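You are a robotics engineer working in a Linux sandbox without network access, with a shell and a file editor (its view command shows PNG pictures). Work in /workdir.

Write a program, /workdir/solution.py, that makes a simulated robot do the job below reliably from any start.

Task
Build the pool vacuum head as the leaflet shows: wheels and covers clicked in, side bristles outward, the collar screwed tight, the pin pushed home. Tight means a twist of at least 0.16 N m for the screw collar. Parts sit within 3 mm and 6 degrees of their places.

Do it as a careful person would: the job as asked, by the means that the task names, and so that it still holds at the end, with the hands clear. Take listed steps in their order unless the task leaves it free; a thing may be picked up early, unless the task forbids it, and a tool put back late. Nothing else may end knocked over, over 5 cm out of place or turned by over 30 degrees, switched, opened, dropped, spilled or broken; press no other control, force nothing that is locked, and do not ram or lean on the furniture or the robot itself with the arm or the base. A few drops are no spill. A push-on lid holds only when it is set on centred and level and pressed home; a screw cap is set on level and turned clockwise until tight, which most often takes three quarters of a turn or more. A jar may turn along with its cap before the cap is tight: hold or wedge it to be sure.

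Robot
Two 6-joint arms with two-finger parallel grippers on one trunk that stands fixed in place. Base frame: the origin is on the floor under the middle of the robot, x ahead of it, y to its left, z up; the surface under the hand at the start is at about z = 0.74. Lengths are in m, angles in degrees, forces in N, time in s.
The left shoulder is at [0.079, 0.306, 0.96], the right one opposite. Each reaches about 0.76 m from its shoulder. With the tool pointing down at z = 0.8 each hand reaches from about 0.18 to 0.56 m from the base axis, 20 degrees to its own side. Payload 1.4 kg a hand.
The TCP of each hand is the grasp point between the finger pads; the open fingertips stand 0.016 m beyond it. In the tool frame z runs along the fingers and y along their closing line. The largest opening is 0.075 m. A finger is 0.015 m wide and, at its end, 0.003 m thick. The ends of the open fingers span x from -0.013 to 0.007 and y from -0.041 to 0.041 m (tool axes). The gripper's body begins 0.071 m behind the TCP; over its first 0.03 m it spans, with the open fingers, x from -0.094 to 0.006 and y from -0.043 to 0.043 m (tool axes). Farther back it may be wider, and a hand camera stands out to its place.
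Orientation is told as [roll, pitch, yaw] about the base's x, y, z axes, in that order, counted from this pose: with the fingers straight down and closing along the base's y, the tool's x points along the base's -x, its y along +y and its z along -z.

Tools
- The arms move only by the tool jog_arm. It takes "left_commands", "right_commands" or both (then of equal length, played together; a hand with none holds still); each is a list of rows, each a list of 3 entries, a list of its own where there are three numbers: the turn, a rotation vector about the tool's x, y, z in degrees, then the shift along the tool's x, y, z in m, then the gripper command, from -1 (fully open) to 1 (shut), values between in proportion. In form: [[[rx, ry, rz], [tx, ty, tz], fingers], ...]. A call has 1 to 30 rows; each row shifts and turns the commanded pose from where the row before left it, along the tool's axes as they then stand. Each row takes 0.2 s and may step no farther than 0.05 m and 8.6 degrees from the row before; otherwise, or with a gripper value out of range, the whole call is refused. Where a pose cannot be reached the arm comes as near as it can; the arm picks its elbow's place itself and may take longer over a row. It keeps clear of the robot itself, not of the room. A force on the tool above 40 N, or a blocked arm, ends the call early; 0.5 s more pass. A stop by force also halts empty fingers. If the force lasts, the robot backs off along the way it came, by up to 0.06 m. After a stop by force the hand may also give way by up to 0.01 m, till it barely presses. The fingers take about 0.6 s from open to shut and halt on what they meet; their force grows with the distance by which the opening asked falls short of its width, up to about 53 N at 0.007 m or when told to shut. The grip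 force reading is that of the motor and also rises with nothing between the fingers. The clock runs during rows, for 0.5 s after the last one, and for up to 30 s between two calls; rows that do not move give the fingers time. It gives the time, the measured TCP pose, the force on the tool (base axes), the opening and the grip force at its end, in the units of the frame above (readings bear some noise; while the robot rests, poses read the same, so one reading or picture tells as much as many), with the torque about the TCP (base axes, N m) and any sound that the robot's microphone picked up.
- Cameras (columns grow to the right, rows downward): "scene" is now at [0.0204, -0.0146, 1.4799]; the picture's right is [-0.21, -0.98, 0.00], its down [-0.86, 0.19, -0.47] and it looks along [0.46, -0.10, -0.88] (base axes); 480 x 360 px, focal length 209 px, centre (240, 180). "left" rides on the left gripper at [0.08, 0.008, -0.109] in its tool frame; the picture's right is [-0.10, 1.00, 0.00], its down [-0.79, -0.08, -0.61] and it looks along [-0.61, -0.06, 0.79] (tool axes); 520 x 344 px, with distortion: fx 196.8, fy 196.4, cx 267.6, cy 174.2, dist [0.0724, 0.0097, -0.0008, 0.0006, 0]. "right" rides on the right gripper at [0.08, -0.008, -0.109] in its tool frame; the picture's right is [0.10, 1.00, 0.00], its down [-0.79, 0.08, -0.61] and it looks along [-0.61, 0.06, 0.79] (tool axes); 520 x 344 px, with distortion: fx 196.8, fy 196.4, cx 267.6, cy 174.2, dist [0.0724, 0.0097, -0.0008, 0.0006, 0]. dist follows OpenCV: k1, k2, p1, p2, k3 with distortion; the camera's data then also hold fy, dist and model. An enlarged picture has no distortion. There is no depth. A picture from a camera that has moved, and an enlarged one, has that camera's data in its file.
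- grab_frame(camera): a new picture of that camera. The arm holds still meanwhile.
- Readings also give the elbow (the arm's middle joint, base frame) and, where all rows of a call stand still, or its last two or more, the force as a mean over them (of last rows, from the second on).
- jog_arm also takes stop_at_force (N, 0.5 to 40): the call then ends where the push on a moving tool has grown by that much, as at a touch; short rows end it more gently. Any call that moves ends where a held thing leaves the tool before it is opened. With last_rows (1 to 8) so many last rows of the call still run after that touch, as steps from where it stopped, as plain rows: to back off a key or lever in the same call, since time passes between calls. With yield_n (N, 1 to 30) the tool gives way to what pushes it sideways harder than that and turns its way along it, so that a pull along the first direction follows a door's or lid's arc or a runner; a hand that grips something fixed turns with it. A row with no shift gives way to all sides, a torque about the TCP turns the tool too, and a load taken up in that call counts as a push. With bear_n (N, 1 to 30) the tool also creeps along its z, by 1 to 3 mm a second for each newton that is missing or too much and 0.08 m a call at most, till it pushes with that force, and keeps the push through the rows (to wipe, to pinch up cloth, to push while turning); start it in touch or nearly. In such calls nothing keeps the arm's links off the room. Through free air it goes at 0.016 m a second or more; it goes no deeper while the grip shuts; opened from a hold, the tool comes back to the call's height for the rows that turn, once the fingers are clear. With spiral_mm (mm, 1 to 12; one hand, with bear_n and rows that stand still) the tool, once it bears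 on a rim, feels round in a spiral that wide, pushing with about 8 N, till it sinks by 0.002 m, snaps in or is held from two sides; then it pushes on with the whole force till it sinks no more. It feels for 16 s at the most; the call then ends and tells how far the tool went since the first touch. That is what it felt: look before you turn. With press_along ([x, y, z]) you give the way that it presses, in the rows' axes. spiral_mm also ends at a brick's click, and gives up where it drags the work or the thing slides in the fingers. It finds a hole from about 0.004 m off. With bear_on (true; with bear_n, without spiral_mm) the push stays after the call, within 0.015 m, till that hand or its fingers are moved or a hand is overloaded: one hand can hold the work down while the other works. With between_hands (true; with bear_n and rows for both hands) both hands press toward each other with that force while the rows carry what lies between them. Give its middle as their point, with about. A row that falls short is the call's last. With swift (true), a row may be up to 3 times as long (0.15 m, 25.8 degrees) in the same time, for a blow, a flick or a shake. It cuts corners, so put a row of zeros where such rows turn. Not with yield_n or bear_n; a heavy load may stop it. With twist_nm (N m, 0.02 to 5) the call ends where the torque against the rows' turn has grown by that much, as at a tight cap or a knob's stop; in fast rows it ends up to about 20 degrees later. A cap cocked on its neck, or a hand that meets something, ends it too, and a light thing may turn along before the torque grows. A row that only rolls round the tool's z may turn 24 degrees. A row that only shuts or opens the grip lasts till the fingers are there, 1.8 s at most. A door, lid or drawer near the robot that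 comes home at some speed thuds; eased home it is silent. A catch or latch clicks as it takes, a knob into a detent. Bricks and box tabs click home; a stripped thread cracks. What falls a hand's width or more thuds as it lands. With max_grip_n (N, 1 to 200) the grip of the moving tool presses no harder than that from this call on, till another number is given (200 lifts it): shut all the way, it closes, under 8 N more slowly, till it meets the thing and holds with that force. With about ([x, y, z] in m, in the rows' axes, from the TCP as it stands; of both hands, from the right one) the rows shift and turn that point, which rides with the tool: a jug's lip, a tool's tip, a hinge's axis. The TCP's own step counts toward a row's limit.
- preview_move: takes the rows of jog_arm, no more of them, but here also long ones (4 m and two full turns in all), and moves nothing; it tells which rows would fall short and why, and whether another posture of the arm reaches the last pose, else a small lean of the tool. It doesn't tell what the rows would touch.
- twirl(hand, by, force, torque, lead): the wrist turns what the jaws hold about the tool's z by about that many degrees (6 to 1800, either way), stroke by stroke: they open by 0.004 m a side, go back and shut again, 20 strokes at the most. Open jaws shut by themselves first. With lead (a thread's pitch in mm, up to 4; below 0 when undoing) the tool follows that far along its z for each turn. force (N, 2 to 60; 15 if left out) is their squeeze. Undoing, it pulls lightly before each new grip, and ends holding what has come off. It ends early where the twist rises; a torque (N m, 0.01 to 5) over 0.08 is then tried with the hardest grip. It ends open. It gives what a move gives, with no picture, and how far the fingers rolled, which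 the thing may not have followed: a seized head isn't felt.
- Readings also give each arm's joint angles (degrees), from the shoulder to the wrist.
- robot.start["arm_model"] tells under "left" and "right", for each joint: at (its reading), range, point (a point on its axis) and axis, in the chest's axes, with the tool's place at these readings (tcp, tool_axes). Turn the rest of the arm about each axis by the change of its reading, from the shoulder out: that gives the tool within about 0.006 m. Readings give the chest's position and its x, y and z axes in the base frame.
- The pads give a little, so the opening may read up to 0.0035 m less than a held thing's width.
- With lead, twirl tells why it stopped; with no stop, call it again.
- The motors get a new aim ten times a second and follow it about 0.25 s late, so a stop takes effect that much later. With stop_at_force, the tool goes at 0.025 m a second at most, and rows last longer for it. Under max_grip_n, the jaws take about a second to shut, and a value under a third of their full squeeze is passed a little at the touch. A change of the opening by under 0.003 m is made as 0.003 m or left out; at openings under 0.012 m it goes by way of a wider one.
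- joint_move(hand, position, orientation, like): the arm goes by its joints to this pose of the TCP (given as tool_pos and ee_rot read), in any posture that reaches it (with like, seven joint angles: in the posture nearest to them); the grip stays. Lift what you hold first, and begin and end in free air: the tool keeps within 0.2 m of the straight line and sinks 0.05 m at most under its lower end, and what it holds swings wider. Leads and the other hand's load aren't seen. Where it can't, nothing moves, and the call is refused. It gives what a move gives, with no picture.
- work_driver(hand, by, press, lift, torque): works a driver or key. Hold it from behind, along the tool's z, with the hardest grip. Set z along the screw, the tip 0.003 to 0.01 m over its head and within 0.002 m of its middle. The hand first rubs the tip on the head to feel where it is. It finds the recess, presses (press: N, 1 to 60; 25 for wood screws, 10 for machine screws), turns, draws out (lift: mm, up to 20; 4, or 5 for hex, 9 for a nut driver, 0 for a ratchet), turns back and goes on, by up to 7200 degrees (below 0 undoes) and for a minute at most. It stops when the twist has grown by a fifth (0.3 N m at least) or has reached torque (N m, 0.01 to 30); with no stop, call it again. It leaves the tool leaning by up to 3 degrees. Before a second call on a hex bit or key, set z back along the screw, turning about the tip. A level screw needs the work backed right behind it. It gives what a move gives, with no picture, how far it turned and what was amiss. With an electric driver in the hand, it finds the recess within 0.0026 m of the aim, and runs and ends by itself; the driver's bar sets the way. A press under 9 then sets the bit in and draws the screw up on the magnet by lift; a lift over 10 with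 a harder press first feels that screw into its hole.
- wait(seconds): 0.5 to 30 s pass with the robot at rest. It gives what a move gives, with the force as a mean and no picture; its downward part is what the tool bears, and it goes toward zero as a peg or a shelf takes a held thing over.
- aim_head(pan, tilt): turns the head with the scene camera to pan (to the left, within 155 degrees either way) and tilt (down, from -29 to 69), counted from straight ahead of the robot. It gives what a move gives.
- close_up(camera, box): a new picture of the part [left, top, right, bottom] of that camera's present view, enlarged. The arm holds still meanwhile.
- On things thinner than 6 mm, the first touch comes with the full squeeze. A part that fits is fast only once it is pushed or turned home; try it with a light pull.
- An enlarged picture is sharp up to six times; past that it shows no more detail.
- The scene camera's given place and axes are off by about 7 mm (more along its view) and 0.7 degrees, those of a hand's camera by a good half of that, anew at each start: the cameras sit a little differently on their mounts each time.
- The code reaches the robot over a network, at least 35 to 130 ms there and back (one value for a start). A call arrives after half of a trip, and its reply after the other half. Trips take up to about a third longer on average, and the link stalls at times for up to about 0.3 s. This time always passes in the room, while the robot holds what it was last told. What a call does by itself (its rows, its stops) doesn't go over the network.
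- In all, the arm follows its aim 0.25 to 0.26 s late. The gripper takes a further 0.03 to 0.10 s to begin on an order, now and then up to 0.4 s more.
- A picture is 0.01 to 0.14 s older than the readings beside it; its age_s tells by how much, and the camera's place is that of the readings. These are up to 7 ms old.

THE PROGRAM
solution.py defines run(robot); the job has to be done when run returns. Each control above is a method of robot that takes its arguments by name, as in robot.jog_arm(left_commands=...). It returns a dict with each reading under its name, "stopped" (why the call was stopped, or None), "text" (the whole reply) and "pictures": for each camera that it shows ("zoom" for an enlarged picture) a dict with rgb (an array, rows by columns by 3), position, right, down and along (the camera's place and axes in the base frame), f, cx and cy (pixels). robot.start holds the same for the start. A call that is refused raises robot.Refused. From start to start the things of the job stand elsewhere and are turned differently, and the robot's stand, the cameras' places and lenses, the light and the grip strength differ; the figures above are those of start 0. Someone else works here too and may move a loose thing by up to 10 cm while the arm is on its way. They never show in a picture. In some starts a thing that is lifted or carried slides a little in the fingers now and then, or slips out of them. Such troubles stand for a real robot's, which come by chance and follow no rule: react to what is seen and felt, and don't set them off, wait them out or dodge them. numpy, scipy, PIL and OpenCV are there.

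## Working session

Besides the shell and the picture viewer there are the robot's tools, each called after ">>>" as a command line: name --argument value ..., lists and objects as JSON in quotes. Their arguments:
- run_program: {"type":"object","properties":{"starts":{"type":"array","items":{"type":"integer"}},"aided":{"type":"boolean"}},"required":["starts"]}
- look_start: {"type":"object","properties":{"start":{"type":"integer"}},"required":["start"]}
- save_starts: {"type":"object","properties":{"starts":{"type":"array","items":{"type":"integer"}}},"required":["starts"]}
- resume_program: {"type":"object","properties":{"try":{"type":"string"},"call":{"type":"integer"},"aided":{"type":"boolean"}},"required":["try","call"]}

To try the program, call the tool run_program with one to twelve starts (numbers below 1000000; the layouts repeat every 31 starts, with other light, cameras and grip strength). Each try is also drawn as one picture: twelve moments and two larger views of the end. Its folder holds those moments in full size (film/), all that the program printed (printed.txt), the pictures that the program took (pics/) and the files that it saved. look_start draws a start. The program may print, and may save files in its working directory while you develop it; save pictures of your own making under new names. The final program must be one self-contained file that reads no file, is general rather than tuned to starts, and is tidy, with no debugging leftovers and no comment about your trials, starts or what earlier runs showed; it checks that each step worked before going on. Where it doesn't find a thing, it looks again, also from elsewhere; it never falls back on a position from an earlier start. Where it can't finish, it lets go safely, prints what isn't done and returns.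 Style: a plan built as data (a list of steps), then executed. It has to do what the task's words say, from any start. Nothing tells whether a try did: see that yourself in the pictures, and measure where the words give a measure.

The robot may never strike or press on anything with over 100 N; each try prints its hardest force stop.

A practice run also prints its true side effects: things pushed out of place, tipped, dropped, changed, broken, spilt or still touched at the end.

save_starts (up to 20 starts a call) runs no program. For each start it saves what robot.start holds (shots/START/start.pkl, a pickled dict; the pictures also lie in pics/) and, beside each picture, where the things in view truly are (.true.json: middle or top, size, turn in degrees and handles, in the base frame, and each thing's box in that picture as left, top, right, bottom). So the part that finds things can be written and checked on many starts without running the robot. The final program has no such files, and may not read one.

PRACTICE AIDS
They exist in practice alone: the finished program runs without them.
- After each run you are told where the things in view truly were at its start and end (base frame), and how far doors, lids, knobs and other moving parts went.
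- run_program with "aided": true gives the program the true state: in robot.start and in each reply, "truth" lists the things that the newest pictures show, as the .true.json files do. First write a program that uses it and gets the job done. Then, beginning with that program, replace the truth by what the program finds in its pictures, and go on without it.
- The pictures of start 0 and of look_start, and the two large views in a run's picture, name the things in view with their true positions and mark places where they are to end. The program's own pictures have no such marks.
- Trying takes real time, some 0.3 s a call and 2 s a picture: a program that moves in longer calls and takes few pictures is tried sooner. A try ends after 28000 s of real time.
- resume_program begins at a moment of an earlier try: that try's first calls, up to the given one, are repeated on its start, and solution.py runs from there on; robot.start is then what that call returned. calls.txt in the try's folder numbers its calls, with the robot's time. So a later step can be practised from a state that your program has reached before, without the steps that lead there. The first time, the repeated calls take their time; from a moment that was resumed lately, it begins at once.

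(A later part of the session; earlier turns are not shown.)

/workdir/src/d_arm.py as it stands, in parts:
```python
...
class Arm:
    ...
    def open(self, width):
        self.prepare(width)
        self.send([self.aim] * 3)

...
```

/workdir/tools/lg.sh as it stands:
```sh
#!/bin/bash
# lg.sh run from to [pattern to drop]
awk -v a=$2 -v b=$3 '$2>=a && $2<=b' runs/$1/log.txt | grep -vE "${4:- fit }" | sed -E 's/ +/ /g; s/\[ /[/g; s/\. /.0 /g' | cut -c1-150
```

```bash
cd /workdir && tools/lg.sh 014_start34 1100 2000 " fit |trim|calib|choose|grip|KEYS|align" | cut -c1-120 | head -260
```

```text
 688 1106 held 0.50 [-0.3 -0.2 0.7 -0.4 2.2 0.5] w 29.7
 688 1106 place True [410.1 135.9 781.0 ] q [14.9 39.3 104.5 36.2 76.5 107.2]
 692 1114 deck 0.50 [-1.2 -2.6 0.9 -0.2 -0.3 -0.1]
 692 1114 held 0.66 [0.4 0.1 -0.4 0.3 -3.5 -0.1] w 29.7
 695 1117 deck 0.39 [0.6 0.7 -0.0 0.0 0.0 0.2]
 695 1117 held 0.61 [-0.5 0.0 1.0 -0.0 -1.6 0.2] w 29.4
 695 1117 standing [3.2 -1.1 12.7] [1.3 -1.7 -0.8]
 698 1119 standing [-0.3 -0.1 1.6] [2.1 -0.3 -0.6]
 701 1122 standing [0.4 -0.8 0.8] [-0.7 -0.1 -0.0 ]
 702 1124 press 6 [-2.8 0.6 6.9]
 707 1129 SEATED weight 0.71 0.73 [0.2 -0.4 0.4 1.4 0.8 0.3] [0.4 -0.8 1.5] 
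 707 1129 STATE 08
 712 1142 take cover right 1.0 at [291.6 -391.4 746.4] w 0.0368 q [-27.2 19.6 137.7 16.6 98.9 57.6]
 719 1152 held 0.65 [0.1 0.0 0.1 0.2 -0.2 -0.1] w 36.1
 719 1152 place True [337.3 127.7 782.0 ] q [56.3 61.1 55.6 53.8 83.1 -33.2]
 726 1163 standing [1.9 1.9 21.2] [1.1 -0.2 0.3]
 730 1167 standing [1.3 0.7 19.8] [0.2 -0.3 0.3]
 734 1171 standing [1.4 0.8 18.1] [0.2 -0.4 0.3]
 738 1175 standing [1.4 0.7 18.3] [0.2 -0.4 0.3]
 742 1179 standing [2.5 2.4 17.7] [0.5 -0.6 0.5]
 745 1182 standing [0.7 -0.0 10.8] [0.6 -0.1 0.3]
 745 1182 BLOCKED -1.2 [0.0 0.0 0.]
 748 1184 standing [3.8 4.7 28.8] [1.9 -1.3 0.4]
 751 1187 held 0.74 [0.0 -0.1 -0.5 0.2 -1.2 0.0 ] w 36.1
 751 1187 standing [0.3 -0.4 10.8] [1.4 -0.3 0.3]
 751 1187 BLOCKED -1.2 [-0.1 1.1 0.0 ]
 754 1189 standing [4.4 6.0 30.9] [2.9 -2.0 0.3]
 758 1193 standing [4.5 5.9 31.0 ] [2.9 -2.0 0.2]
 762 1197 standing [3.5 6.5 31.0 ] [3.6 -1.4 0.3]
 765 1200 standing [-0.4 0.1 10.3] [1.3 -0.2 0.4]
 765 1200 BLOCKED -1.7 [0.1 -0.9 0.0 ]
 768 1202 standing [4.1 6.9 32.2] [3.2 -1.7 0.3]
 772 1206 standing [3.6 4.3 32.3] [2.4 -1.7 0.4]
 776 1210 standing [3.5 4.3 31.9] [2.5 -1.6 0.4]
 780 1214 standing [3.4 4.0 32.0 ] [2.5 -1.7 0.4]
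 784 1218 standing [4.7 5.8 32.2] [3.5 -1.9 0.3]
 788 1222 standing [4.9 6.1 32.2] [3.3 -1.9 0.2]
 792 1226 standing [3.2 3.6 32.4] [2.3 -1.6 0.3]
 796 1230 standing [4.7 5.8 32.6] [3.4 -1.8 0.2]
 801 1236 standing [0.8 0.4 10.7] [0.9 -0.4 0.3]
 801 1236 BLOCKED -1.3 [-1.1 -0.1 0.0 ]
 804 1238 standing [4.3 5.8 27.3] [2.5 -1.5 0.4]
 808 1242 standing [0.8 2.4 26.0 ] [1.9 -0.6 0.3]
 812 1247 standing [1.5 3.4 26.2] [1.6 -0.8 0.5]
 816 1251 standing [1.0 2.7 26.4] [1.6 -0.7 0.4]
 820 1255 standing [2.6 5.3 26.6] [2.1 -1.2 0.4]
 824 1259 standing [3.5 6.5 26.8] [2.4 -1.5 0.4]
 828 1263 standing [2.9 5.5 26.8] [3.0 -1.2 0.3]
 832 1267 standing [3.9 7.3 26.8] [2.6 -1.5 0.4]
 837 1273 standing [-0.8 -0.2 10.7] [1.1 -0.2 0.4]
 837 1273 BLOCKED -1.3 [1.1 0.1 0.0 ]
 840 1276 standing [3.8 6.6 33.3] [3.2 -1.3 0.3]
 844 1280 standing [4.7 5.6 33.0 ] [3.3 -1.9 0.2]
 847 1283 standing [0.3 -0.6 10.7] [1.9 -0.4 0.2]
 847 1283 BLOCKED -1.3 [-0.2 2.2 0.0 ]
 850 1285 standing [4.3 5.5 30.4] [3.8 -1.7 0.2]
 854 1289 standing [4.1 7.6 30.4] [4.4 -1.6 0.3]
 857 1292 standing [-0.7 -0.2 5.9] [1.5 -0.2 0.3]
 860 1294 standing [0.3 0.2 1.8] [0.7 0.2 -0.2]
 861 1297 press 10 [-1.6 -2.6 12.4]
 862 1297 HEARD snap
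 862 1298 press 20 [-0.8 0.3 21.8]
 867 1303 SEATED cover 0.81 0.81 [-0.1 0.1 0.5 0.4 -0.6 -0.0 ] [-0.1 0.2 0.3] snap
 867 1303 STATE 09
 873 1314 take cover right 2.1 at [458.6 -219.8 747.0 ] w 0.0368 q [11.3 42.5 97.5 36.9 109.1 82.1]
 882 1328 held 0.66 [-0.6 -0.1 0.3 0.2 -0.2 0.1] w 36.1
 882 1328 place True [408.8 128.4 782.3] q [47.9 66.6 45.4 52.3 75.1 -39.8]
 889 1340 standing [3.1 3.0 22.2] [0.8 -1.0 0.2]
 892 1342 standing [-0.1 -0.4 7.2] [-0.0 -0.4 0.1]
 895 1345 standing [-0.2 0.9 2.9] [0.2 -0.2 0.1]
 896 1347 press 10 [1.4 1.8 12.2]
 897 1347 HEARD snap
 897 1349 press 20 [3.8 3.0 21.8]
 902 1354 SEATED cover 0.73 0.83 [0.1 0.2 0.7 -0.1 0.2 0.2] [0.0 0.9 0.2] snap
 902 1354 STATE 10
 908 1364 take cover right 0.8 at [344.3 -245.8 746.7] w 0.0368 q [13.0 29.7 122.3 27.4 88.9 -44.8]
 915 1374 held 0.69 [-0.2 0.0 0.2 0.2 0.2 -0.4] w 36.1
 915 1374 place True [337.0 -23.0 782.6] q [46.9 42.1 92.9 44.3 88.4 -42.7]
 921 1381 standing [3.1 5.1 22.1] [1.2 -1.0 -0.1]
 925 1385 standing [4.1 4.2 22.4] [1.0 -1.3 -0.1]
 928 1387 standing [0.1 0.1 10.4] [0.2 -0.1 -0.1]
 928 1387 BLOCKED -1.6 [-0.0 0.1 0.0 ]
 931 1390 standing [3.7 3.9 20.5] [1.5 -1.0 -0.1]
 934 1392 standing [-0.6 -0.6 6.0 ] [0.3 0.1 -0.0 ]
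 937 1394 standing [0.1 0.4 1.2] [0.3 0.3 -0.0 ]
 938 1397 press 10 [-2.1 -1.5 11.8]
 939 1397 HEARD snap
 939 1398 press 20 [1.0 2.6 22.7]
 944 1403 SEATED cover 0.80 0.82 [-0.0 0.3 0.4 -0.3 0.2 0.3] [-0.1 0.5 0.0 ] snap
 944 1403 STATE 11
 951 1417 take cover right 2.0 at [596.3 -330.5 747.0 ] w 0.0368 q [2.2 71.6 44.0 61.2 99.2 -102.2]
 968 1445 held 0.73 [-0.7 0.1 0.3 0.0 0.2 0.2] w 35.7
 968 1445 place True [408.8 -22.3 791.1] q [43.2 59.7 60.2 65.8 96.6 -46.0 ]
 976 1459 standing [6.1 5.5 23.9] [1.5 -1.5 -0.1]
 980 1463 standing [5.6 5.0 24.1] [1.4 -1.4 -0.2]
 984 1467 standing [3.2 2.7 25.0 ] [0.7 -0.8 -0.1]
 988 1471 standing [4.1 3.4 24.9] [0.9 -1.0 -0.1]
 991 1474 standing [-0.4 -0.8 10.0 ] [0.4 0.3 -0.1]
 991 1474 BLOCKED -2.0 [-0.0 0.2 0.0 ]
 994 1476 standing [3.4 2.5 19.2] [1.2 -1.0 -0.1]
 997 1479 standing [-0.6 -0.7 6.2] [0.2 0.2 -0.0 ]
1000 1481 standing [0.3 0.2 1.4] [0.4 0.4 -0.1]
1001 1483 press 10 [-4.8 -3.8 13.2]
1002 1483 HEARD snap
1002 1485 press 20 [0.0 -0.9 21.2]
1007 1490 SEATED cover 0.83 0.83 [0.1 0.2 -0.1 -0.7 -0.1 0.0 ] [0.1 0.3 -0.3] snap
1007 1490 STATE 12
1011 1498 take brush right 4.8 at [414.9 -457.1 753.5] w 0.057 q [-20.4 45.2 91.8 42.9 90.6 -64.2]
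1020 1510 held 0.53 [-0.2 -0.0 -0.2 0.0 0.1 -0.1] w 56.6
1020 1510 place False [240.0 -2.5 766.4] q [60.2 36.5 107.3 35.0 88.2 -29.0 ]
1024 1522 held 0.48 [0.0 0.0 -0.3 0.0 1.6 -0.2] w 56.6
1036 1551 take brush left 2.6 at [236.4 -3.8 751.7] w 0.057 q [61.7 44.6 93.6 45.4 91.2 -27.2]
1047 1568 held 0.40 [-0.2 0.1 0.1 0.2 -1.0 0.4] w 56.6
1047 1568 place True [373.1 217.9 782.3] q [23.2 34.1 108.8 40.9 91.3 -65.6]
1052 1577 held 0.45 [-0.3 -0.5 -0.2 1.1 -1.5 0.7] w 56.6
1055 1580 standing [4.7 -2.4 26.0 ] [-0.7 -0.4 0.3]
1058 1582 standing [0.9 -1.2 20.1] [-0.4 0.3 0.3]
1058 1582 BLOCKED 2.9 [0.1 1.6 0.0 ]
1061 1584 standing [4.5 -2.4 25.9] [-0.9 -0.3 0.3]
1065 1588 standing [5.4 -0.8 26.6] [-0.3 0.3 0.1]
1068 1591 standing [1.6 0.8 20.2] [0.1 0.5 0.2]
1068 1591 BLOCKED 3.0 [0.0 0.6 0.0 ]
1071 1593 standing [5.7 -0.9 27.7] [-0.3 -0.2 0.0 ]
1075 1597 standing [6.1 -1.6 27.7] [-0.6 0.2 0.0 ]
1078 1599 standing [1.6 0.3 20.1] [0.0 0.9 0.2]
1078 1599 BLOCKED 2.9 [0.1 2.7 0.0 ]
1081 1602 standing [4.1 -0.9 25.3] [-0.1 -0.0 0.0 ]
1085 1606 standing [5.8 1.3 25.8] [0.2 -0.0 -0.0 ]
1089 1609 standing [6.0 0.5 25.9] [0.5 0.6 -0.1]
1092 1612 standing [2.3 2.1 19.8] [0.8 0.9 0.1]
1092 1612 BLOCKED 2.6 [1.2 1.3 0.0 ]
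1095 1614 standing [6.9 0.1 28.0 ] [0.2 -0.2 0.0 ]
1099 1618 standing [7.1 -1.7 27.8] [-1.0 0.7 -0.2]
1102 1620 standing [2.3 0.5 19.8] [-0.2 1.0 0.0 ]
1102 1620 BLOCKED 2.6 [-1.0 1.5 0.0 ]
1105 1622 standing [6.4 -1.1 27.0 ] [-0.3 0.4 -0.1]
1109 1626 standing [4.3 -1.4 26.6] [-0.5 0.9 -0.1]
1112 1629 standing [-0.3 -1.2 16.5] [-0.1 1.9 -0.2]
1112 1629 BLOCKED -0.7 [-0.2 -2.2 0.0 ]
1115 1631 standing [4.8 -3.3 26.9] [-0.8 0.8 -0.1]
1119 1635 standing [6.6 -4.8 27.0 ] [-1.4 0.0 -0.1]
1123 1639 standing [5.8 -4.1 27.0 ] [-1.1 1.4 -0.5]
1126 1642 standing [1.3 -2.3 19.1] [-0.2 2.0 -0.2]
1126 1642 BLOCKED 1.9 [0.2 3.2 0.0 ]
1129 1644 standing [5.0 -3.7 25.8] [-1.1 0.8 -0.1]
1133 1648 standing [5.8 0.5 26.9] [0.4 -0.1 0.0 ]
1136 1650 standing [1.7 2.6 19.8] [1.1 0.6 0.5]
1136 1650 BLOCKED 2.6 [1.1 0.2 0.0 ]
1139 1653 standing [7.4 0.3 28.1] [0.6 -0.4 0.2]
1143 1657 standing [7.1 -2.5 27.6] [-0.1 0.1 0.4]
1146 1659 standing [1.4 -0.1 19.4] [0.9 0.7 -0.4]
1146 1659 BLOCKED 2.2 [-1.0 2.3 0.0 ]
1149 1661 standing [4.8 -1.3 25.0 ] [0.4 0.3 -0.8]
1153 1665 standing [3.3 -0.7 25.0 ] [0.7 0.3 0.4]
1157 1669 standing [4.0 0.6 25.6] [1.1 -0.0 0.4]
1159 1672 TROUBLE Halted('stopped in row 4 (left hand): the force on the tool passed its limit at 40 N (the readings are
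1160 1674 place False [239.9 186.3 766.1] q [42.2 21.8 135.7 26.6 93.8 -44.8]
1164 1684 held 0.41 [0.8 0.1 -1.7 -0.1 -6.6 -0.6] w 56.6
1174 1701 take brush left 2.6 at [234.7 190.0 752.2] w 0.057 q [41.1 20.6 136.6 27.0 91.4 -45.2]
1181 1710 held 0.41 [-0.5 0.0 -0.1 0.4 -0.7 0.6] w 56.6
1181 1710 place True [373.3 220.0 782.3] q [22.9 33.6 109.6 40.1 91.4 -65.3]
1186 1720 held 0.46 [-0.3 -0.1 -1.0 -0.2 -8.8 -0.2] w 56.6
1189 1722 standing [6.2 -2.8 27.2] [-0.9 -2.5 0.3]
1193 1726 standing [6.0 -2.5 27.3] [-0.8 -1.8 0.2]
1196 1729 standing [3.3 -0.9 22.5] [0.0 -1.1 0.3]
1196 1729 BLOCKED 5.3 [0.1 1.4 0.0 ]
1199 1731 standing [3.9 -0.8 23.5] [-0.3 -1.2 0.0 ]
1202 1733 standing [3.2 -0.6 22.4] [-0.4 -1.5 0.2]
1202 1733 BLOCKED 5.2 [0.0 0.3 0.0 ]
1205 1735 standing [4.7 -1.2 24.4] [-0.4 -2.1 0.5]
1209 1739 standing [4.5 -3.2 24.1] [-1.1 -2.3 0.1]
1213 1744 standing [4.5 -2.0 24.5] [-1.0 -2.4 0.2]
1216 1746 standing [3.4 -1.0 22.1] [-0.3 -1.4 -0.0 ]
1216 1746 BLOCKED 4.9 [0.4 2.5 0.0 ]
1219 1748 standing [3.3 -1.2 22.8] [-0.6 -1.8 0.1]
1223 1752 standing [4.4 0.4 23.4] [0.0 -1.8 -0.0 ]
1226 1754 standing [3.9 0.4 22.1] [0.3 -1.3 -0.2]
1226 1754 BLOCKED 4.9 [1.3 1.2 0.0 ]
1229 1757 standing [5.6 -0.5 25.6] [0.2 -1.9 -0.2]
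1232 1759 standing [4.1 0.2 21.8] [0.7 -1.0 -0.3]
1232 1759 BLOCKED 4.6 [-0.9 1.5 0.0 ]
1235 1761 standing [4.9 -0.2 23.4] [0.2 -1.4 -0.2]
1239 1765 deck 0.44 [0.0 0.8 2.6 -0.9 0.2 0.0 ]
1239 1765 standing [3.3 -1.4 23.5] [1.0 -1.1 -0.2]
1242 1768 standing [2.7 -1.2 21.9] [1.8 -0.1 -0.6]
1242 1768 BLOCKED 4.7 [-0.2 -0.9 0.0 ]
1245 1770 deck 0.41 [-0.4 -0.6 -3.0 1.0 0.1 -0.1]
1245 1770 standing [3.2 -1.2 22.9] [0.6 0.5 -0.7]
1249 1774 standing [3.7 -2.0 23.0 ] [0.5 0.2 -0.4]
1252 1776 standing [3.5 -1.7 21.9] [1.1 0.9 -0.2]
1252 1776 BLOCKED 4.7 [0.7 3.5 0.0 ]
1255 1778 standing [3.3 -1.8 23.0 ] [1.6 0.0 -0.0 ]
1258 1781 standing [4.9 1.6 24.3] [1.9 -0.9 -0.1]
1261 1783 standing [4.6 1.7 23.5] [3.3 -0.8 -0.2]
1261 1783 BLOCKED 6.3 [1.1 -0.1 0.0 ]
1264 1785 held 0.46 [-0.6 0.2 1.2 -0.1 0.6 -0.1] w 56.6
1264 1785 standing [7.1 0.7 26.1] [2.8 -1.4 -0.2]
1267 1787 held 0.42 [0.5 -0.1 -1.0 -0.0 -0.7 0.1] w 56.6
1267 1787 standing [5.3 -1.5 26.0 ] [1.1 -1.1 -0.1]
1271 1791 standing [5.5 -2.1 25.9] [1.1 -1.2 -0.1]
1274 1794 standing [3.4 -1.3 21.5] [2.5 -0.5 -0.1]
1274 1794 BLOCKED 4.3 [-0.7 2.5 0.0 ]
1277 1796 deck 0.43 [-0.0 -0.2 -3.0 1.1 -0.1 0.1]
1277 1796 standing [5.1 -1.7 24.8] [1.0 -1.1 -0.1]
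1281 1800 standing [4.9 -0.4 25.3] [1.8 -0.8 -0.1]
1284 1802 standing [3.1 -0.0 21.5] [2.2 -0.3 -0.2]
1284 1802 BLOCKED 4.3 [0.3 1.3 0.0 ]
1285 1804 TROUBLE Trouble('the brush does not go in')
1286 1807 place False [240.3 184.3 764.6] q [44.8 28.4 127.9 35.6 97.2 -44.4]
1290 1816 held 0.45 [-0.5 0.2 1.0 0.4 0.9 0.2] w 56.6
1300 1833 take brush left 0.8 at [237.6 192.2 752.3] w 0.057 q [40.3 20.6 136.5 27.1 91.1 -47.0 ]
1307 1842 held 0.41 [0.1 0.0 -0.3 0.5 -0.1 0.4] w 56.8
1307 1842 place True [372.1 222.2 781.8] q [22.4 33.6 109.8 40.1 91.0 -64.9]
1312 1851 held 0.34 [1.1 0.0 -1.7 -0.5 -1.0 -0.4] w 56.8
1315 1854 standing [5.5 -0.3 25.6] [0.5 -1.3 -0.0 ]
1319 1858 standing [5.3 -1.5 25.5] [0.2 -0.7 -0.1]
1322 1860 standing [3.5 -1.1 21.6] [0.3 0.5 -0.4]
1322 1860 BLOCKED 4.4 [0.2 2.0 0.0 ]
1325 1863 standing [4.9 -2.0 24.0 ] [0.3 0.2 -0.7]
1329 1867 standing [5.4 0.4 24.9] [0.8 -0.1 -0.0 ]
1332 1869 standing [3.3 1.5 21.4] [1.3 1.3 -0.0 ]
1332 1869 BLOCKED 4.2 [0.1 0.9 0.0 ]
1335 1871 standing [5.8 0.6 25.8] [1.2 0.6 -0.6]
1339 1875 standing [4.8 -0.7 25.7] [1.0 1.1 -0.1]
1342 1878 standing [2.8 0.5 21.7] [1.7 2.3 -0.4]
1342 1878 BLOCKED 4.5 [0.2 3.1 0.0 ]
1345 1880 standing [4.9 -0.2 26.2] [1.2 1.4 -0.0 ]
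1349 1884 standing [5.5 0.3 26.1] [1.2 0.7 0.4]
1352 1887 standing [3.0 1.3 21.1] [1.7 2.3 0.3]
1352 1887 BLOCKED 3.9 [1.2 1.9 0.0 ]
1355 1889 standing [5.8 0.3 26.4] [0.9 1.1 0.3]
1358 1891 standing [3.0 1.1 20.4] [1.5 2.9 -0.1]
1358 1891 BLOCKED 3.2 [-0.9 2.0 0.0 ]
1361 1894 standing [5.6 0.4 25.8] [1.6 2.0 0.1]
1365 1898 standing [5.6 -0.3 25.8] [0.9 1.9 0.4]
1369 1902 standing [3.2 0.6 26.0 ] [1.1 1.6 0.9]
1373 1906 standing [4.3 -0.0 25.8] [0.9 2.4 -0.9]
1376 1908 standing [3.3 -0.5 25.6] [0.3 1.9 0.3]
1379 1910 held 0.36 [-0.8 -0.1 0.3 -0.5 -1.7 -0.5] w 56.8
1379 1910 standing [-0.3 -0.7 12.8] [-0.7 3.2 0.1]
1382 1913 standing [0.2 -0.4 2.5] [-0.6 0.3 -0.6]
1383 1915 press 10 [2.0 0.4 13.9]
1384 1917 press 18 [1.1 -1.1 21.9]
1389 1922 SEATED brush 0.53 0.53 [0.1 0.1 1.3 -1.2 0.2 -0.0 ] [0.2 0.3 1.7] 
1389 1922 STATE 13
1396 1941 TROUBLE Trouble('the brush is out of reach')
1398 1946 TROUBLE Trouble('the brush is out of reach')
1400 1950 TROUBLE Trouble('the brush is out of reach')
1402 1954 TROUBLE Trouble('the brush is out of reach')
1404 1958 TROUBLE Trouble('the brush is out of reach')
```

```bash
cd /workdir && grep -l spiral runs/*/solution.py | head; grep -l "bear_n" runs/*/solution.py | head; head -30 runs/014_start34/calls.txt; tools/lg.sh 014_start40 1100 2000 " fit |trim|calib|choose|grip|KEYS|align" | cut -c1-120 | tail -50
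```

```text
runs/008_start13/solution.py
runs/008_start2/solution.py
runs/008_start5/solution.py
1 0.8 s joint_move
2 7.0 s jog_arm
3 7.8 s joint_move
4 14.4 s jog_arm
5 15.4 s jog_arm
6 16.5 s aim_head
7 16.5 s grab_frame
8 16.6 s close_up
9 16.7 s close_up
10 16.8 s close_up
11 16.9 s close_up
12 16.9 s close_up
13 17.0 s close_up
14 17.1 s close_up
15 17.2 s close_up
16 30.1 s joint_move
17 37.1 s jog_arm
18 38.6 s jog_arm
19 40.2 s jog_arm
20 40.3 s close_up
21 41.8 s jog_arm
22 41.9 s close_up
23 44.0 s jog_arm
24 44.0 s close_up
25 44.1 s close_up
26 51.6 s jog_arm
27 53.4 s jog_arm
28 53.4 s close_up
29 53.5 s close_up
30 59.0 s jog_arm
 771 1198 held 0.55 [-0.7 0.0 0.5 0.3 -0.7 0.1] w 36.0
 771 1198 place True [403.3 113.1 784.0 ] q [47.3 68.1 42.8 54.9 74.7 -39.5]
 779 1211 standing [-1.0 1.9 17.3] [0.2 0.3 0.2]
 783 1215 standing [0.4 1.2 17.4] [-0.0 -0.1 0.1]
 787 1219 standing [2.3 3.3 17.9] [0.4 -0.3 0.1]
 791 1223 standing [1.5 2.8 19.5] [0.7 -0.0 0.2]
 794 1225 standing [-0.7 0.2 8.3] [-0.1 0.1 0.0 ]
 797 1228 standing [0.4 0.7 1.8] [-0.1 -0.3 -0.0 ]
 798 1230 press 10 [-8.5 -8.2 12.2]
 799 1230 HEARD snap
 799 1232 press 20 [-2.9 -3.3 23.0 ]
 804 1236 SEATED cover 0.78 0.82 [0.1 0.3 0.5 -0.1 -0.0 0.2] [0.1 0.7 0.1] snap
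 804 1236 STATE 09
 810 1248 take cover right 0.8 at [449.3 -355.9 747.4] w 0.0368 q [-3.6 50.7 83.5 47.1 88.2 -53.6]
 817 1257 held 0.71 [-0.3 -0.0 0.0 0.4 0.1 0.2] w 36.0
 817 1257 place True [328.8 -37.2 782.9] q [46.0 43.5 91.0 46.8 87.8 -42.2]
 823 1264 standing [2.5 3.2 20.0 ] [0.8 -0.6 0.2]
 826 1266 standing [-0.9 -0.7 5.0 ] [-0.5 0.7 0.1]
 829 1268 standing [-0.1 0.3 2.1] [-0.1 0.3 0.2]
 830 1270 press 10 [-1.1 -1.9 12.2]
 831 1270 HEARD snap
 831 1272 press 20 [-2.2 -2.2 23.8]
 836 1277 SEATED cover 0.80 0.81 [-0.1 0.3 0.1 -0.5 -0.1 0.4] [-0.1 0.4 -0.2] snap
 836 1277 STATE 10
 842 1289 take cover right 6.8 at [603.2 -405.1 748.1] w 0.0368 q [-7.8 67.4 52.3 36.5 106.3 33.8]
 853 1306 held 0.62 [-0.0 0.0 0.1 0.0 0.0 0.1] w 36.0
 853 1306 place False [489.5 -404.3 760.4] q [-19.0 52.3 80.9 42.0 59.1 -77.5]
 865 1328 take cover right 0.8 at [492.0 -400.7 747.2] w 0.0368 q [-8.0 59.5 66.2 55.3 88.5 -68.1]
 872 1336 held 0.69 [-0.0 -0.0 -0.1 0.4 -0.0 0.3] w 36.0
 872 1336 place False [491.9 -401.3 761.5] q [-18.4 58.9 67.5 54.5 87.5 71.5]
 883 1354 take cover right 0.8 at [490.2 -401.0 746.8] w 0.0368 q [-18.4 59.2 66.9 55.3 88.1 71.7]
 894 1370 held 0.74 [-0.6 0.0 -0.2 0.1 -0.1 0.4] w 36.0
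 894 1370 place True [400.4 -38.6 783.7] q [39.4 53.4 72.2 54.7 87.3 -48.9]
 901 1380 standing [5.3 2.8 22.2] [1.1 -1.0 -0.3]
 905 1384 standing [4.1 2.9 22.1] [1.2 -0.7 -0.3]
 908 1386 standing [0.4 -0.0 10.8] [0.7 0.4 -0.3]
 908 1386 BLOCKED -1.2 [0.0 0.0 0.]
 911 1388 standing [4.2 3.3 22.3] [1.6 -0.8 -0.2]
 914 1390 standing [0.4 0.2 10.5] [0.8 0.3 -0.3]
 914 1390 BLOCKED -1.5 [-0.1 1.1 0.0 ]
 917 1393 standing [4.9 4.0 23.7] [1.9 -0.9 -0.2]
 921 1396 standing [4.3 4.7 23.8] [2.2 -0.8 -0.2]
 924 1399 standing [-0.8 -0.1 5.0 ] [0.6 0.8 -0.3]
 927 1401 standing [0.3 -0.1 1.3] [0.1 0.1 -0.1]
 928 1403 press 10 [-0.2 -0.3 13.3]
 929 1403 HEARD snap
 929 1405 press 20 [-2.3 -1.9 23.3]
 934 1410 SEATED cover 0.83 0.83 [0.1 0.3 -0.0 -0.6 0.5 0.2] [0.0 0.5 -0.3] snap
 934 1410 STATE 11
 934 1410 Traceback (most recent call last):
```

```bash
cd /workdir && grep -E "TROUBLE|SEATED|STATE|tamp|BLOCKED|WIGGLE" runs/014_start49/log.txt | sed -E 's/ +/ /g' | cut -c1-110 | awk '{k=$3; if(k==p && (k=="BLOCKED"||k=="WIGGLE")) {s=s" "$4} else {if(s!="")print s; s=$0}; p=k} END{print s}'; echo;  grep -E "TROUBLE|SEATED|STATE|tamp|BLOCKED|WIGGLE" runs/014_start40/log.txt | sed -E 's/ +/ /g' | cut -c1-110 | awk '{k=$3; if(k==p && (k=="BLOCKED"||k=="WIGGLE")) {s=s" "$4} else {if(s!="")print s; s=$0}; p=k} END{print s}'
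```

```text
 104 232 STATE 00
 143 288 SEATED wheel 0.69 0.69 [-0.1 -0.1 0.2 -0.1 0. -0.5] [-0.7 -0.1 1.1] snap
 143 288 STATE 01
 169 323 WIGGLE  
 194 363 SEATED wheel 0.64 0.66 [-0.1 -0.1 0.4 -0.5 -0. -0.3] [-1.5 -0.1 1.9] snap
 194 363 STATE 02
 245 432 SEATED wheel 0.62 0.63 [-0.2 -0. 0.2 -0.2 0. -0.1] [-0.6 0. 1.1] snap
 245 432 STATE 03
 249 436 TROUBLE Lost('the wheel is not where it was')
 294 504 WIGGLE   
 311 541 TROUBLE Trouble('the wheel is stuck on its way in')
 357 601 SEATED wheel 0.61 0.64 [-0.2 -0. 0.3 -0.3 0. -0.3] [-1.5 0. 2.4] snap
 357 601 STATE 04
 407 661 SEATED weight 0.75 0.76 [-0.4 0.1 0.8 0.3 -0.9 0.2] [-0.7 0.4 1.4] 
 407 661 STATE 05
 444 709 SEATED weight 0.75 0.79 [ 0.5 0.3 -0.6 -0.4 0.9 0.2] [0.6 1.2 0.2] 
 444 709 STATE 06
 486 764 SEATED weight 0.79 0.79 [ 0.1 0.1 1. -0.8 0.5 0.4] [0.3 0.2 0.6] 
 486 764 STATE 07
 549 856 SEATED weight 0.70 0.75 [-0.1 0.4 -0.9 -0.6 -0.3 -0.1] [-0.2 1.4 0.7] 
 549 856 STATE 08
 581 905 BLOCKED -0.3 [0. 0. 0.] -0.9 -1.2 -0.3 -0.8 -0.7
 701 1020 SEATED cover 0.73 0.73 [-0.1 0. 0.3 0.8 0.1 -0.1] [-0.1 0.1 0.2] snap
 701 1020 STATE 09
 730 1062 BLOCKED -1.1 [0. 0. 0.]
 750 1082 SEATED cover 0.70 0.80 [ 0.2 0. 0.7 0.3 -0.6 -0. ] [0.1 0.9 0.4] snap
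 750 1082 STATE 10
 781 1122 SEATED cover 0.79 0.79 [ 0. 0.1 0.6 -0.3 0.5 0.5] [-0. 0.1 0.6] snap
 781 1122 STATE 11
 838 1199 SEATED cover 0.82 0.82 [ 0.1 0.1 0.6 -0.3 0.5 0.5] [0. 0.1 0.6] snap
 838 1199 STATE 12
 888 1286 BLOCKED 4.7 [0.3 2.3 0. ] 4.4 3.8 4.7 4.6 4.8 3.2 5.8 2.8
1057 1443 TROUBLE Halted('stopped in row 4 (left hand): the force on the tool passed its limit at 40 N (the re
1089 1484 BLOCKED 5.8 [0.2 1.3 0. ] 5.6 5.4 5.5 5.6 4.6 4.2 5.6 4.1 4.6
1207 1588 TROUBLE Trouble('the brush does not go in')
1261 1658 BLOCKED 6.3 [0.1 1.3 0. ] 6.1 6.1 6.2 6.0 5.1 4.6 4.5 4.4 4.8
1352 1736 TROUBLE Trouble('the brush does not go in')
1450 1876 TROUBLE Trouble('the brush could not be brought to its seat')
1472 1902 BLOCKED 6.0 [0.2 1.4 0. ] 5.8 5.7 5.7 5.7 4.9 4.5 5.2 4.9 4.5
1574 1993 TROUBLE Trouble('the brush does not go in')

 112 261 STATE 00
 152 314 WIGGLE   
 169 350 TROUBLE Trouble('the wheel is stuck on its way in')
 204 412 WIGGLE   
 221 448 TROUBLE Trouble('the wheel is stuck on its way in')
 253 495 WIGGLE   
 270 531 TROUBLE Trouble('the wheel is stuck on its way in')
 320 598 SEATED wheel 0.55 0.55 [-0.1 -0.1 0.6 0.3 0. 0.1] [-0.8 -0.1 1.7] snap
 320 598 STATE 01
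 355 648 WIGGLE
 369 667 SEATED wheel 0.57 0.57 [-0.1 -0.2 0.4 -0.5 -0. -0.6] [-1.6 -0.2 1.9] snap
 369 667 STATE 02
 408 716 SEATED wheel 0.56 0.59 [-0.2 0. 1. -0.7 0. -0.6] [-0.7 0.1 2. ] snap
 408 716 STATE 03
 439 756 WIGGLE
 454 776 SEATED wheel 0.60 0.61 [-0.1 -0. 0.8 -0.8 0. 0. ] [-0.7 0. 1.6] snap
 454 776 STATE 04
 488 820 SEATED weight 0.72 0.72 [-0.2 -0.1 -0. 0.2 -0.9 0.1] [-0.3 -0.4 -0.5] 
 488 820 STATE 05
 520 863 SEATED weight 0.71 0.71 [-0.1 0.1 -0.8 0.2 -0.3 0.1] [-0.1 0.5 -0.4] 
 520 863 STATE 06
 559 915 SEATED weight 0.64 0.77 [-0. -3.2 2. -5.7 -0.3 -0.3] [-0. -3.2 2. ] 
 559 915 STATE 07
 623 1008 SEATED weight 0.69 0.69 [-0.1 0.1 -1.5 -0.3 -0.2 0.1] [-0.2 0.3 -1.2] 
 623 1008 STATE 08
 658 1056 BLOCKED 4.1 [ 0.2 -2.6 0. ]
 678 1076 SEATED cover 0.50 0.81 [-1. -4. 1.9 -3.8 -0.1 0.2] [-1. -4. 1.9] 
 696 1099 tamp 15 [-1.7 -3. 17. ] [ 0.1 -3.4 -3.3]
 697 1100 tamp 24 [-1.5 -2.5 27.3] [-1.8 -6. -7.7]
 703 1106 SEATED cover 0.47 0.78 [-1. -4.2 1.7 -2.6 -0.5 0.2] [-1. -4.2 1.7] 
 733 1150 tamp 15 [-2. -1.7 17.6] [ 0.5 -0.8 -4. ]
 734 1151 tamp 24 [-2.6 -3.8 26.7] [-1.1 -3.7 -8.7]
 740 1157 SEATED cover 0.50 0.82 [-1.1 -3.4 1.7 -4.7 -0.2 0.3] [-1.1 -3.4 1.7] 
 752 1169 tamp 15 [ 0.5 0.7 18. ] [-1.5 -2.3 -3.6]
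 753 1171 tamp 24 [ 1.6 0.7 27. ] [-3.1 -4.6 -7.1]
 757 1176 TROUBLE Trouble('the cover does not go home')
 804 1236 SEATED cover 0.78 0.82 [ 0.1 0.3 0.5 -0.1 -0. 0.2] [0.1 0.7 0.1] snap
 804 1236 STATE 09
 836 1277 SEATED cover 0.80 0.81 [-0.1 0.3 0.1 -0.5 -0.1 0.4] [-0.1 0.4 -0.2] snap
 836 1277 STATE 10
 908 1386 BLOCKED -1.2 [0. 0. 0.] -1.5
 934 1410 SEATED cover 0.83 0.83 [ 0.1 0.3 -0. -0.6 0.5 0.2] [ 0. 0.5 -0.3] snap
 934 1410 STATE 11
```

```bash
cd /workdir && grep -n "fit" runs/014_start34/log.txt | awk '$2>=1055 && $2<=1075' | head; ls runs/014_start34/pics | awk -F_ '$1>=1050 && $1<=1070'; ls runs/014_start34/pics | awk -F_ '$1>=1376 && $1<=1390'; cat tools/mont.py
```

```text
1051_zoom.json
1051_zoom.png
1052_zoom.json
1052_zoom.png
1054_zoom.json
1054_zoom.png
1055_zoom.json
1055_zoom.png
1057_zoom.json
1057_zoom.png
1058_zoom.json
1058_zoom.png
1064_zoom.json
1064_zoom.png
1065_zoom.json
1065_zoom.png
1068_zoom.json
1068_zoom.png
1069_zoom.json
1069_zoom.png
1377_zoom.json
1377_zoom.png
1378_zoom.json
1378_zoom.png
1381_zoom.json
1381_zoom.png
1382_zoom.json
1382_zoom.png
1384_zoom.json
1384_zoom.png
1385_zoom.json
1385_zoom.png
1387_zoom.json
1387_zoom.png
1388_zoom.json
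1388_zoom.png
import sys
from PIL import Image
out=sys.argv[1]; cols=int(sys.argv[2]); sc=float(sys.argv[3]); fs=sys.argv[4:]
ims=[Image.open(f).convert('RGB') for f in fs]
ims=[i.resize((int(i.width*sc),int(i.height*sc)),Image.LANCZOS) for i in ims]
w=max(i.width for i in ims);h=max(i.height for i in ims)
rows=(len(ims)+cols-1)//cols
M=Image.new('RGB',(w*cols,h*rows))
for k,i in enumerate(ims): M.paste(i,((k%cols)*w,(k//cols)*h))
M.save(out)
```

```bash
cd /workdir && P=runs/014_start34/pics; python tools/mont.py tmp/m.png 2 1.4 $P/1052_zoom.png $P/1058_zoom.png $P/1378_zoom.png $P/1388_zoom.png; python -c "
from PIL import Image; print(Image.open('$P/1052_zoom.png').size)"
```

```text
(520, 347)
```

View /workdir/tmp/m.png

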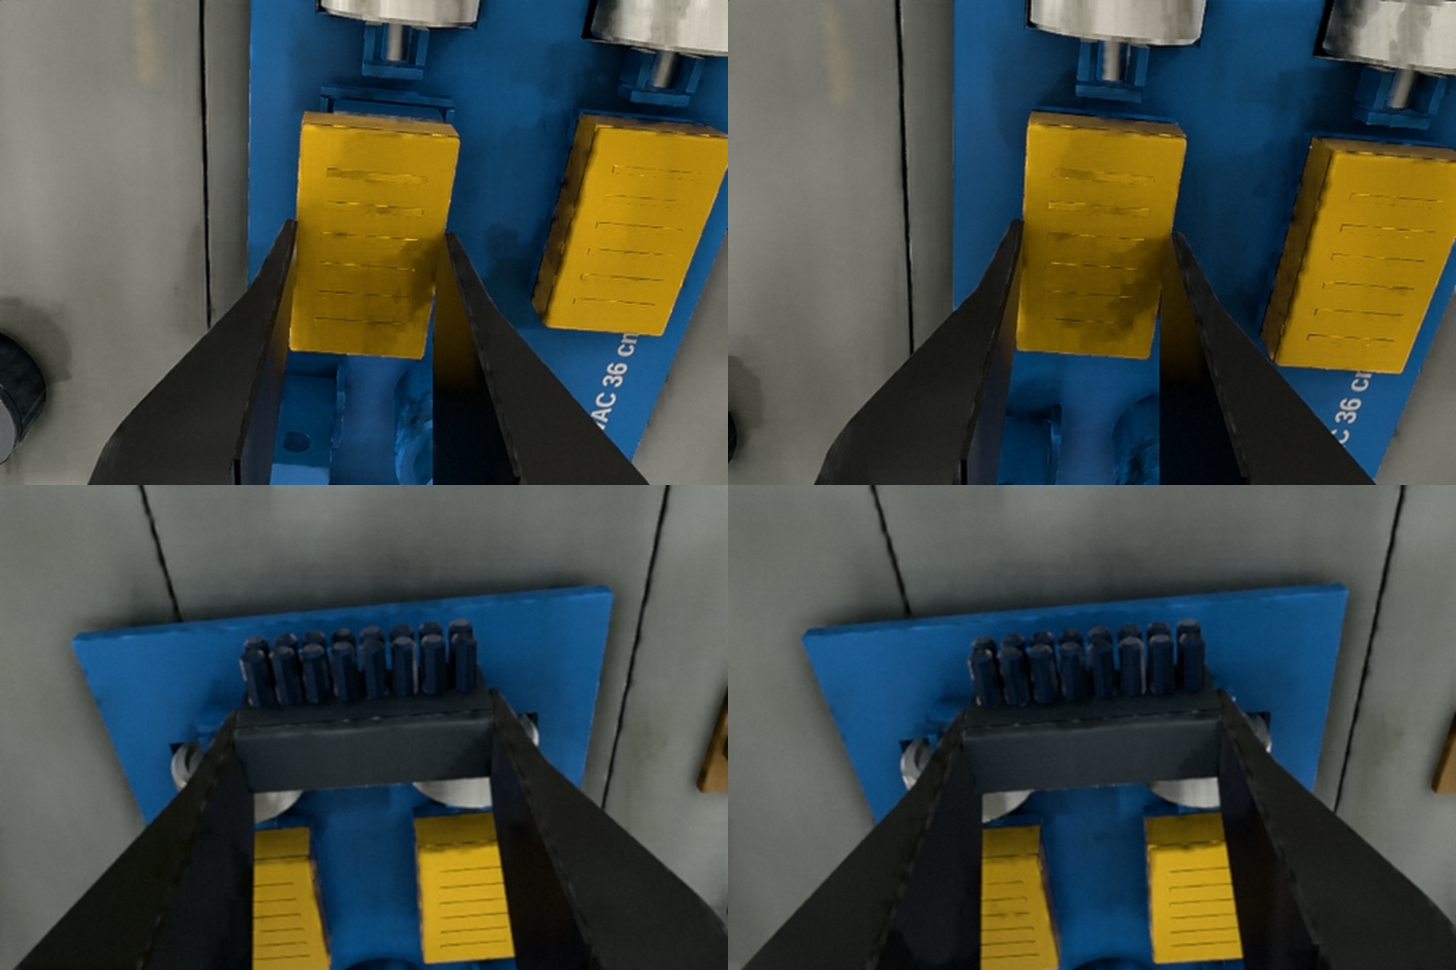

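```bash
cd /workdir && ls runs/014_start34/ov | grep -E "brush" | sed -n '1,14p;$p' | tr '\n' ' '; ls runs/014_start34/ov | tail -30 | tr '\n' ' '; echo; ls runs/014_start49/ov | grep -E "brush" | sed -n '1,20p' | tr '\n' ' '; cat dev/lib2.py
```

```text
378_inspect_brush.jpg 379_inspect_brush.jpg 380_inspect_brush.jpg 381_held_brush.jpg 382_held_brush.jpg 383_inspect_brush.jpg 384_inspect_brush.jpg 385_inspect_brush.jpg 386_held_brush.jpg 388_held_brush.jpg 390_held_brush.jpg 392_held_brush.jpg 394_held_brush.jpg 396_held_brush.jpg 569_inspect_brush.jpg 540_held_brush.jpg 541_deck_deck.jpg 542_held_brush.jpg 543_deck_deck.jpg 544_held_brush.jpg 545_deck_deck.jpg 546_held_brush.jpg 547_deck_deck.jpg 548_held_brush.jpg 549_deck_deck.jpg 550_held_brush.jpg 551_deck_deck.jpg 552_held_brush.jpg 553_deck_deck.jpg 554_held_brush.jpg 555_deck_deck.jpg 556_held_brush.jpg 557_deck_deck.jpg 558_held_brush.jpg 559_deck_deck.jpg 560_held_brush.jpg 561_deck_deck.jpg 562_held_brush.jpg 563_deck_deck.jpg 564_held_brush.jpg 565_deck_deck.jpg 566_held_brush.jpg 567_deck_deck.jpg 568_seated_brush.jpg 569_inspect_brush.jpg 
339_inspect_brush.jpg 340_inspect_brush.jpg 341_inspect_brush.jpg 342_held_brush.jpg 343_held_brush.jpg 344_inspect_brush.jpg 345_inspect_brush.jpg 346_inspect_brush.jpg 347_held_brush.jpg 349_held_brush.jpg 351_held_brush.jpg 353_held_brush.jpg 355_held_brush.jpg 357_held_brush.jpg 359_held_brush.jpg 361_held_brush.jpg 363_held_brush.jpg 365_held_brush.jpg 367_held_brush.jpg 369_held_brush.jpg import os,pickle,glob,sys,time
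_d=os.path.dirname(os.path.abspath(__file__))
for _f in sorted(glob.glob(os.path.join(_d,'../src/*.py'))): exec(compile(open(_f).read(),_f,'exec'))
exec(open(os.path.join(_d,'draw.py')).read())
def dev_reply(*a): pass
dev_move=dev_fit=dev_deck=note=dev_reply
np.set_printoptions(precision=2,suppress=True,linewidth=200)
def mosaic0(D):
    t=D['tiles']; w=D['wide']; out=[]
    for k,z in enumerate(t):
        x,y=k%4*120,100+k//4*90; a=w['rgb'][y:y+90,x:x+120].astype(np.float32); b=cv2.resize(z['rgb'],(120,90),interpolation=cv2.INTER_AREA).astype(np.float32)
        out.append(np.clip(z['rgb']*np.median((a+5)/(b+5),(0,1)),0,255).astype(np.uint8))
    return dict(t[0],rgb=np.vstack([np.hstack(out[:4]),np.hstack(out[4:])]))
KINDS={k.name:k for k in PARTS+[TRAY,STAND]}
def unpic(p):
    return Picture(dict(rgb=cv2.imdecode(p['jpg'],1),f=p['f'],cx=p['c'][0]+.5,cy=p['c'][1]+.5),p['cam'],p.get('d',.2))
def undeck(d):
    B=Bench(None); B.deck=d['deck'].copy(); B.fitted=[Thing(KINDS[n],T) for n,T in d['fitted']]
    return B,[unpic(p) for p in d['pics']],[(hand_shape(d['w']),d['tool'])]+[(KINDS[n].shape,T) for n,T in d['held']]
def over(pic,shape,T,others,txt='',col=(255,0,0),im=None):
    im=pic.rgb.copy() if im is None else im
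    for p in visible(shape,T,pic,others,5)[1]: cv2.circle(im,tuple(np.round(p*16).astype(int)),8,col,-1,cv2.LINE_AA,4)
    cv2.putText(im,txt,(3,14),0,.5,(0,255,0),1); return im
def sheet(ims,cols,f='/workdir/tmp/m.png'):
    ims=list(ims)+[np.zeros_like(ims[0])]*(-len(ims)%cols)
    cv2.imwrite(f,np.vstack([np.hstack(ims[i:i+cols]) for i in range(0,len(ims),cols)])[...,::-1])
U=np.repeat([MM,DEG],3)
```

```bash
cd /workdir && P=runs/014_start34/ov; Q=runs/014_start49/ov; python tools/mont.py tmp/m.png 3 1.0 $P/385_inspect_brush.jpg $P/388_held_brush.jpg $P/392_held_brush.jpg $P/391_deck_deck.jpg $P/568_seated_brush.jpg $P/567_deck_deck.jpg $Q/349_held_brush.jpg $Q/353_held_brush.jpg $Q/352_deck_deck.jpg
```

```text
(no output)
```

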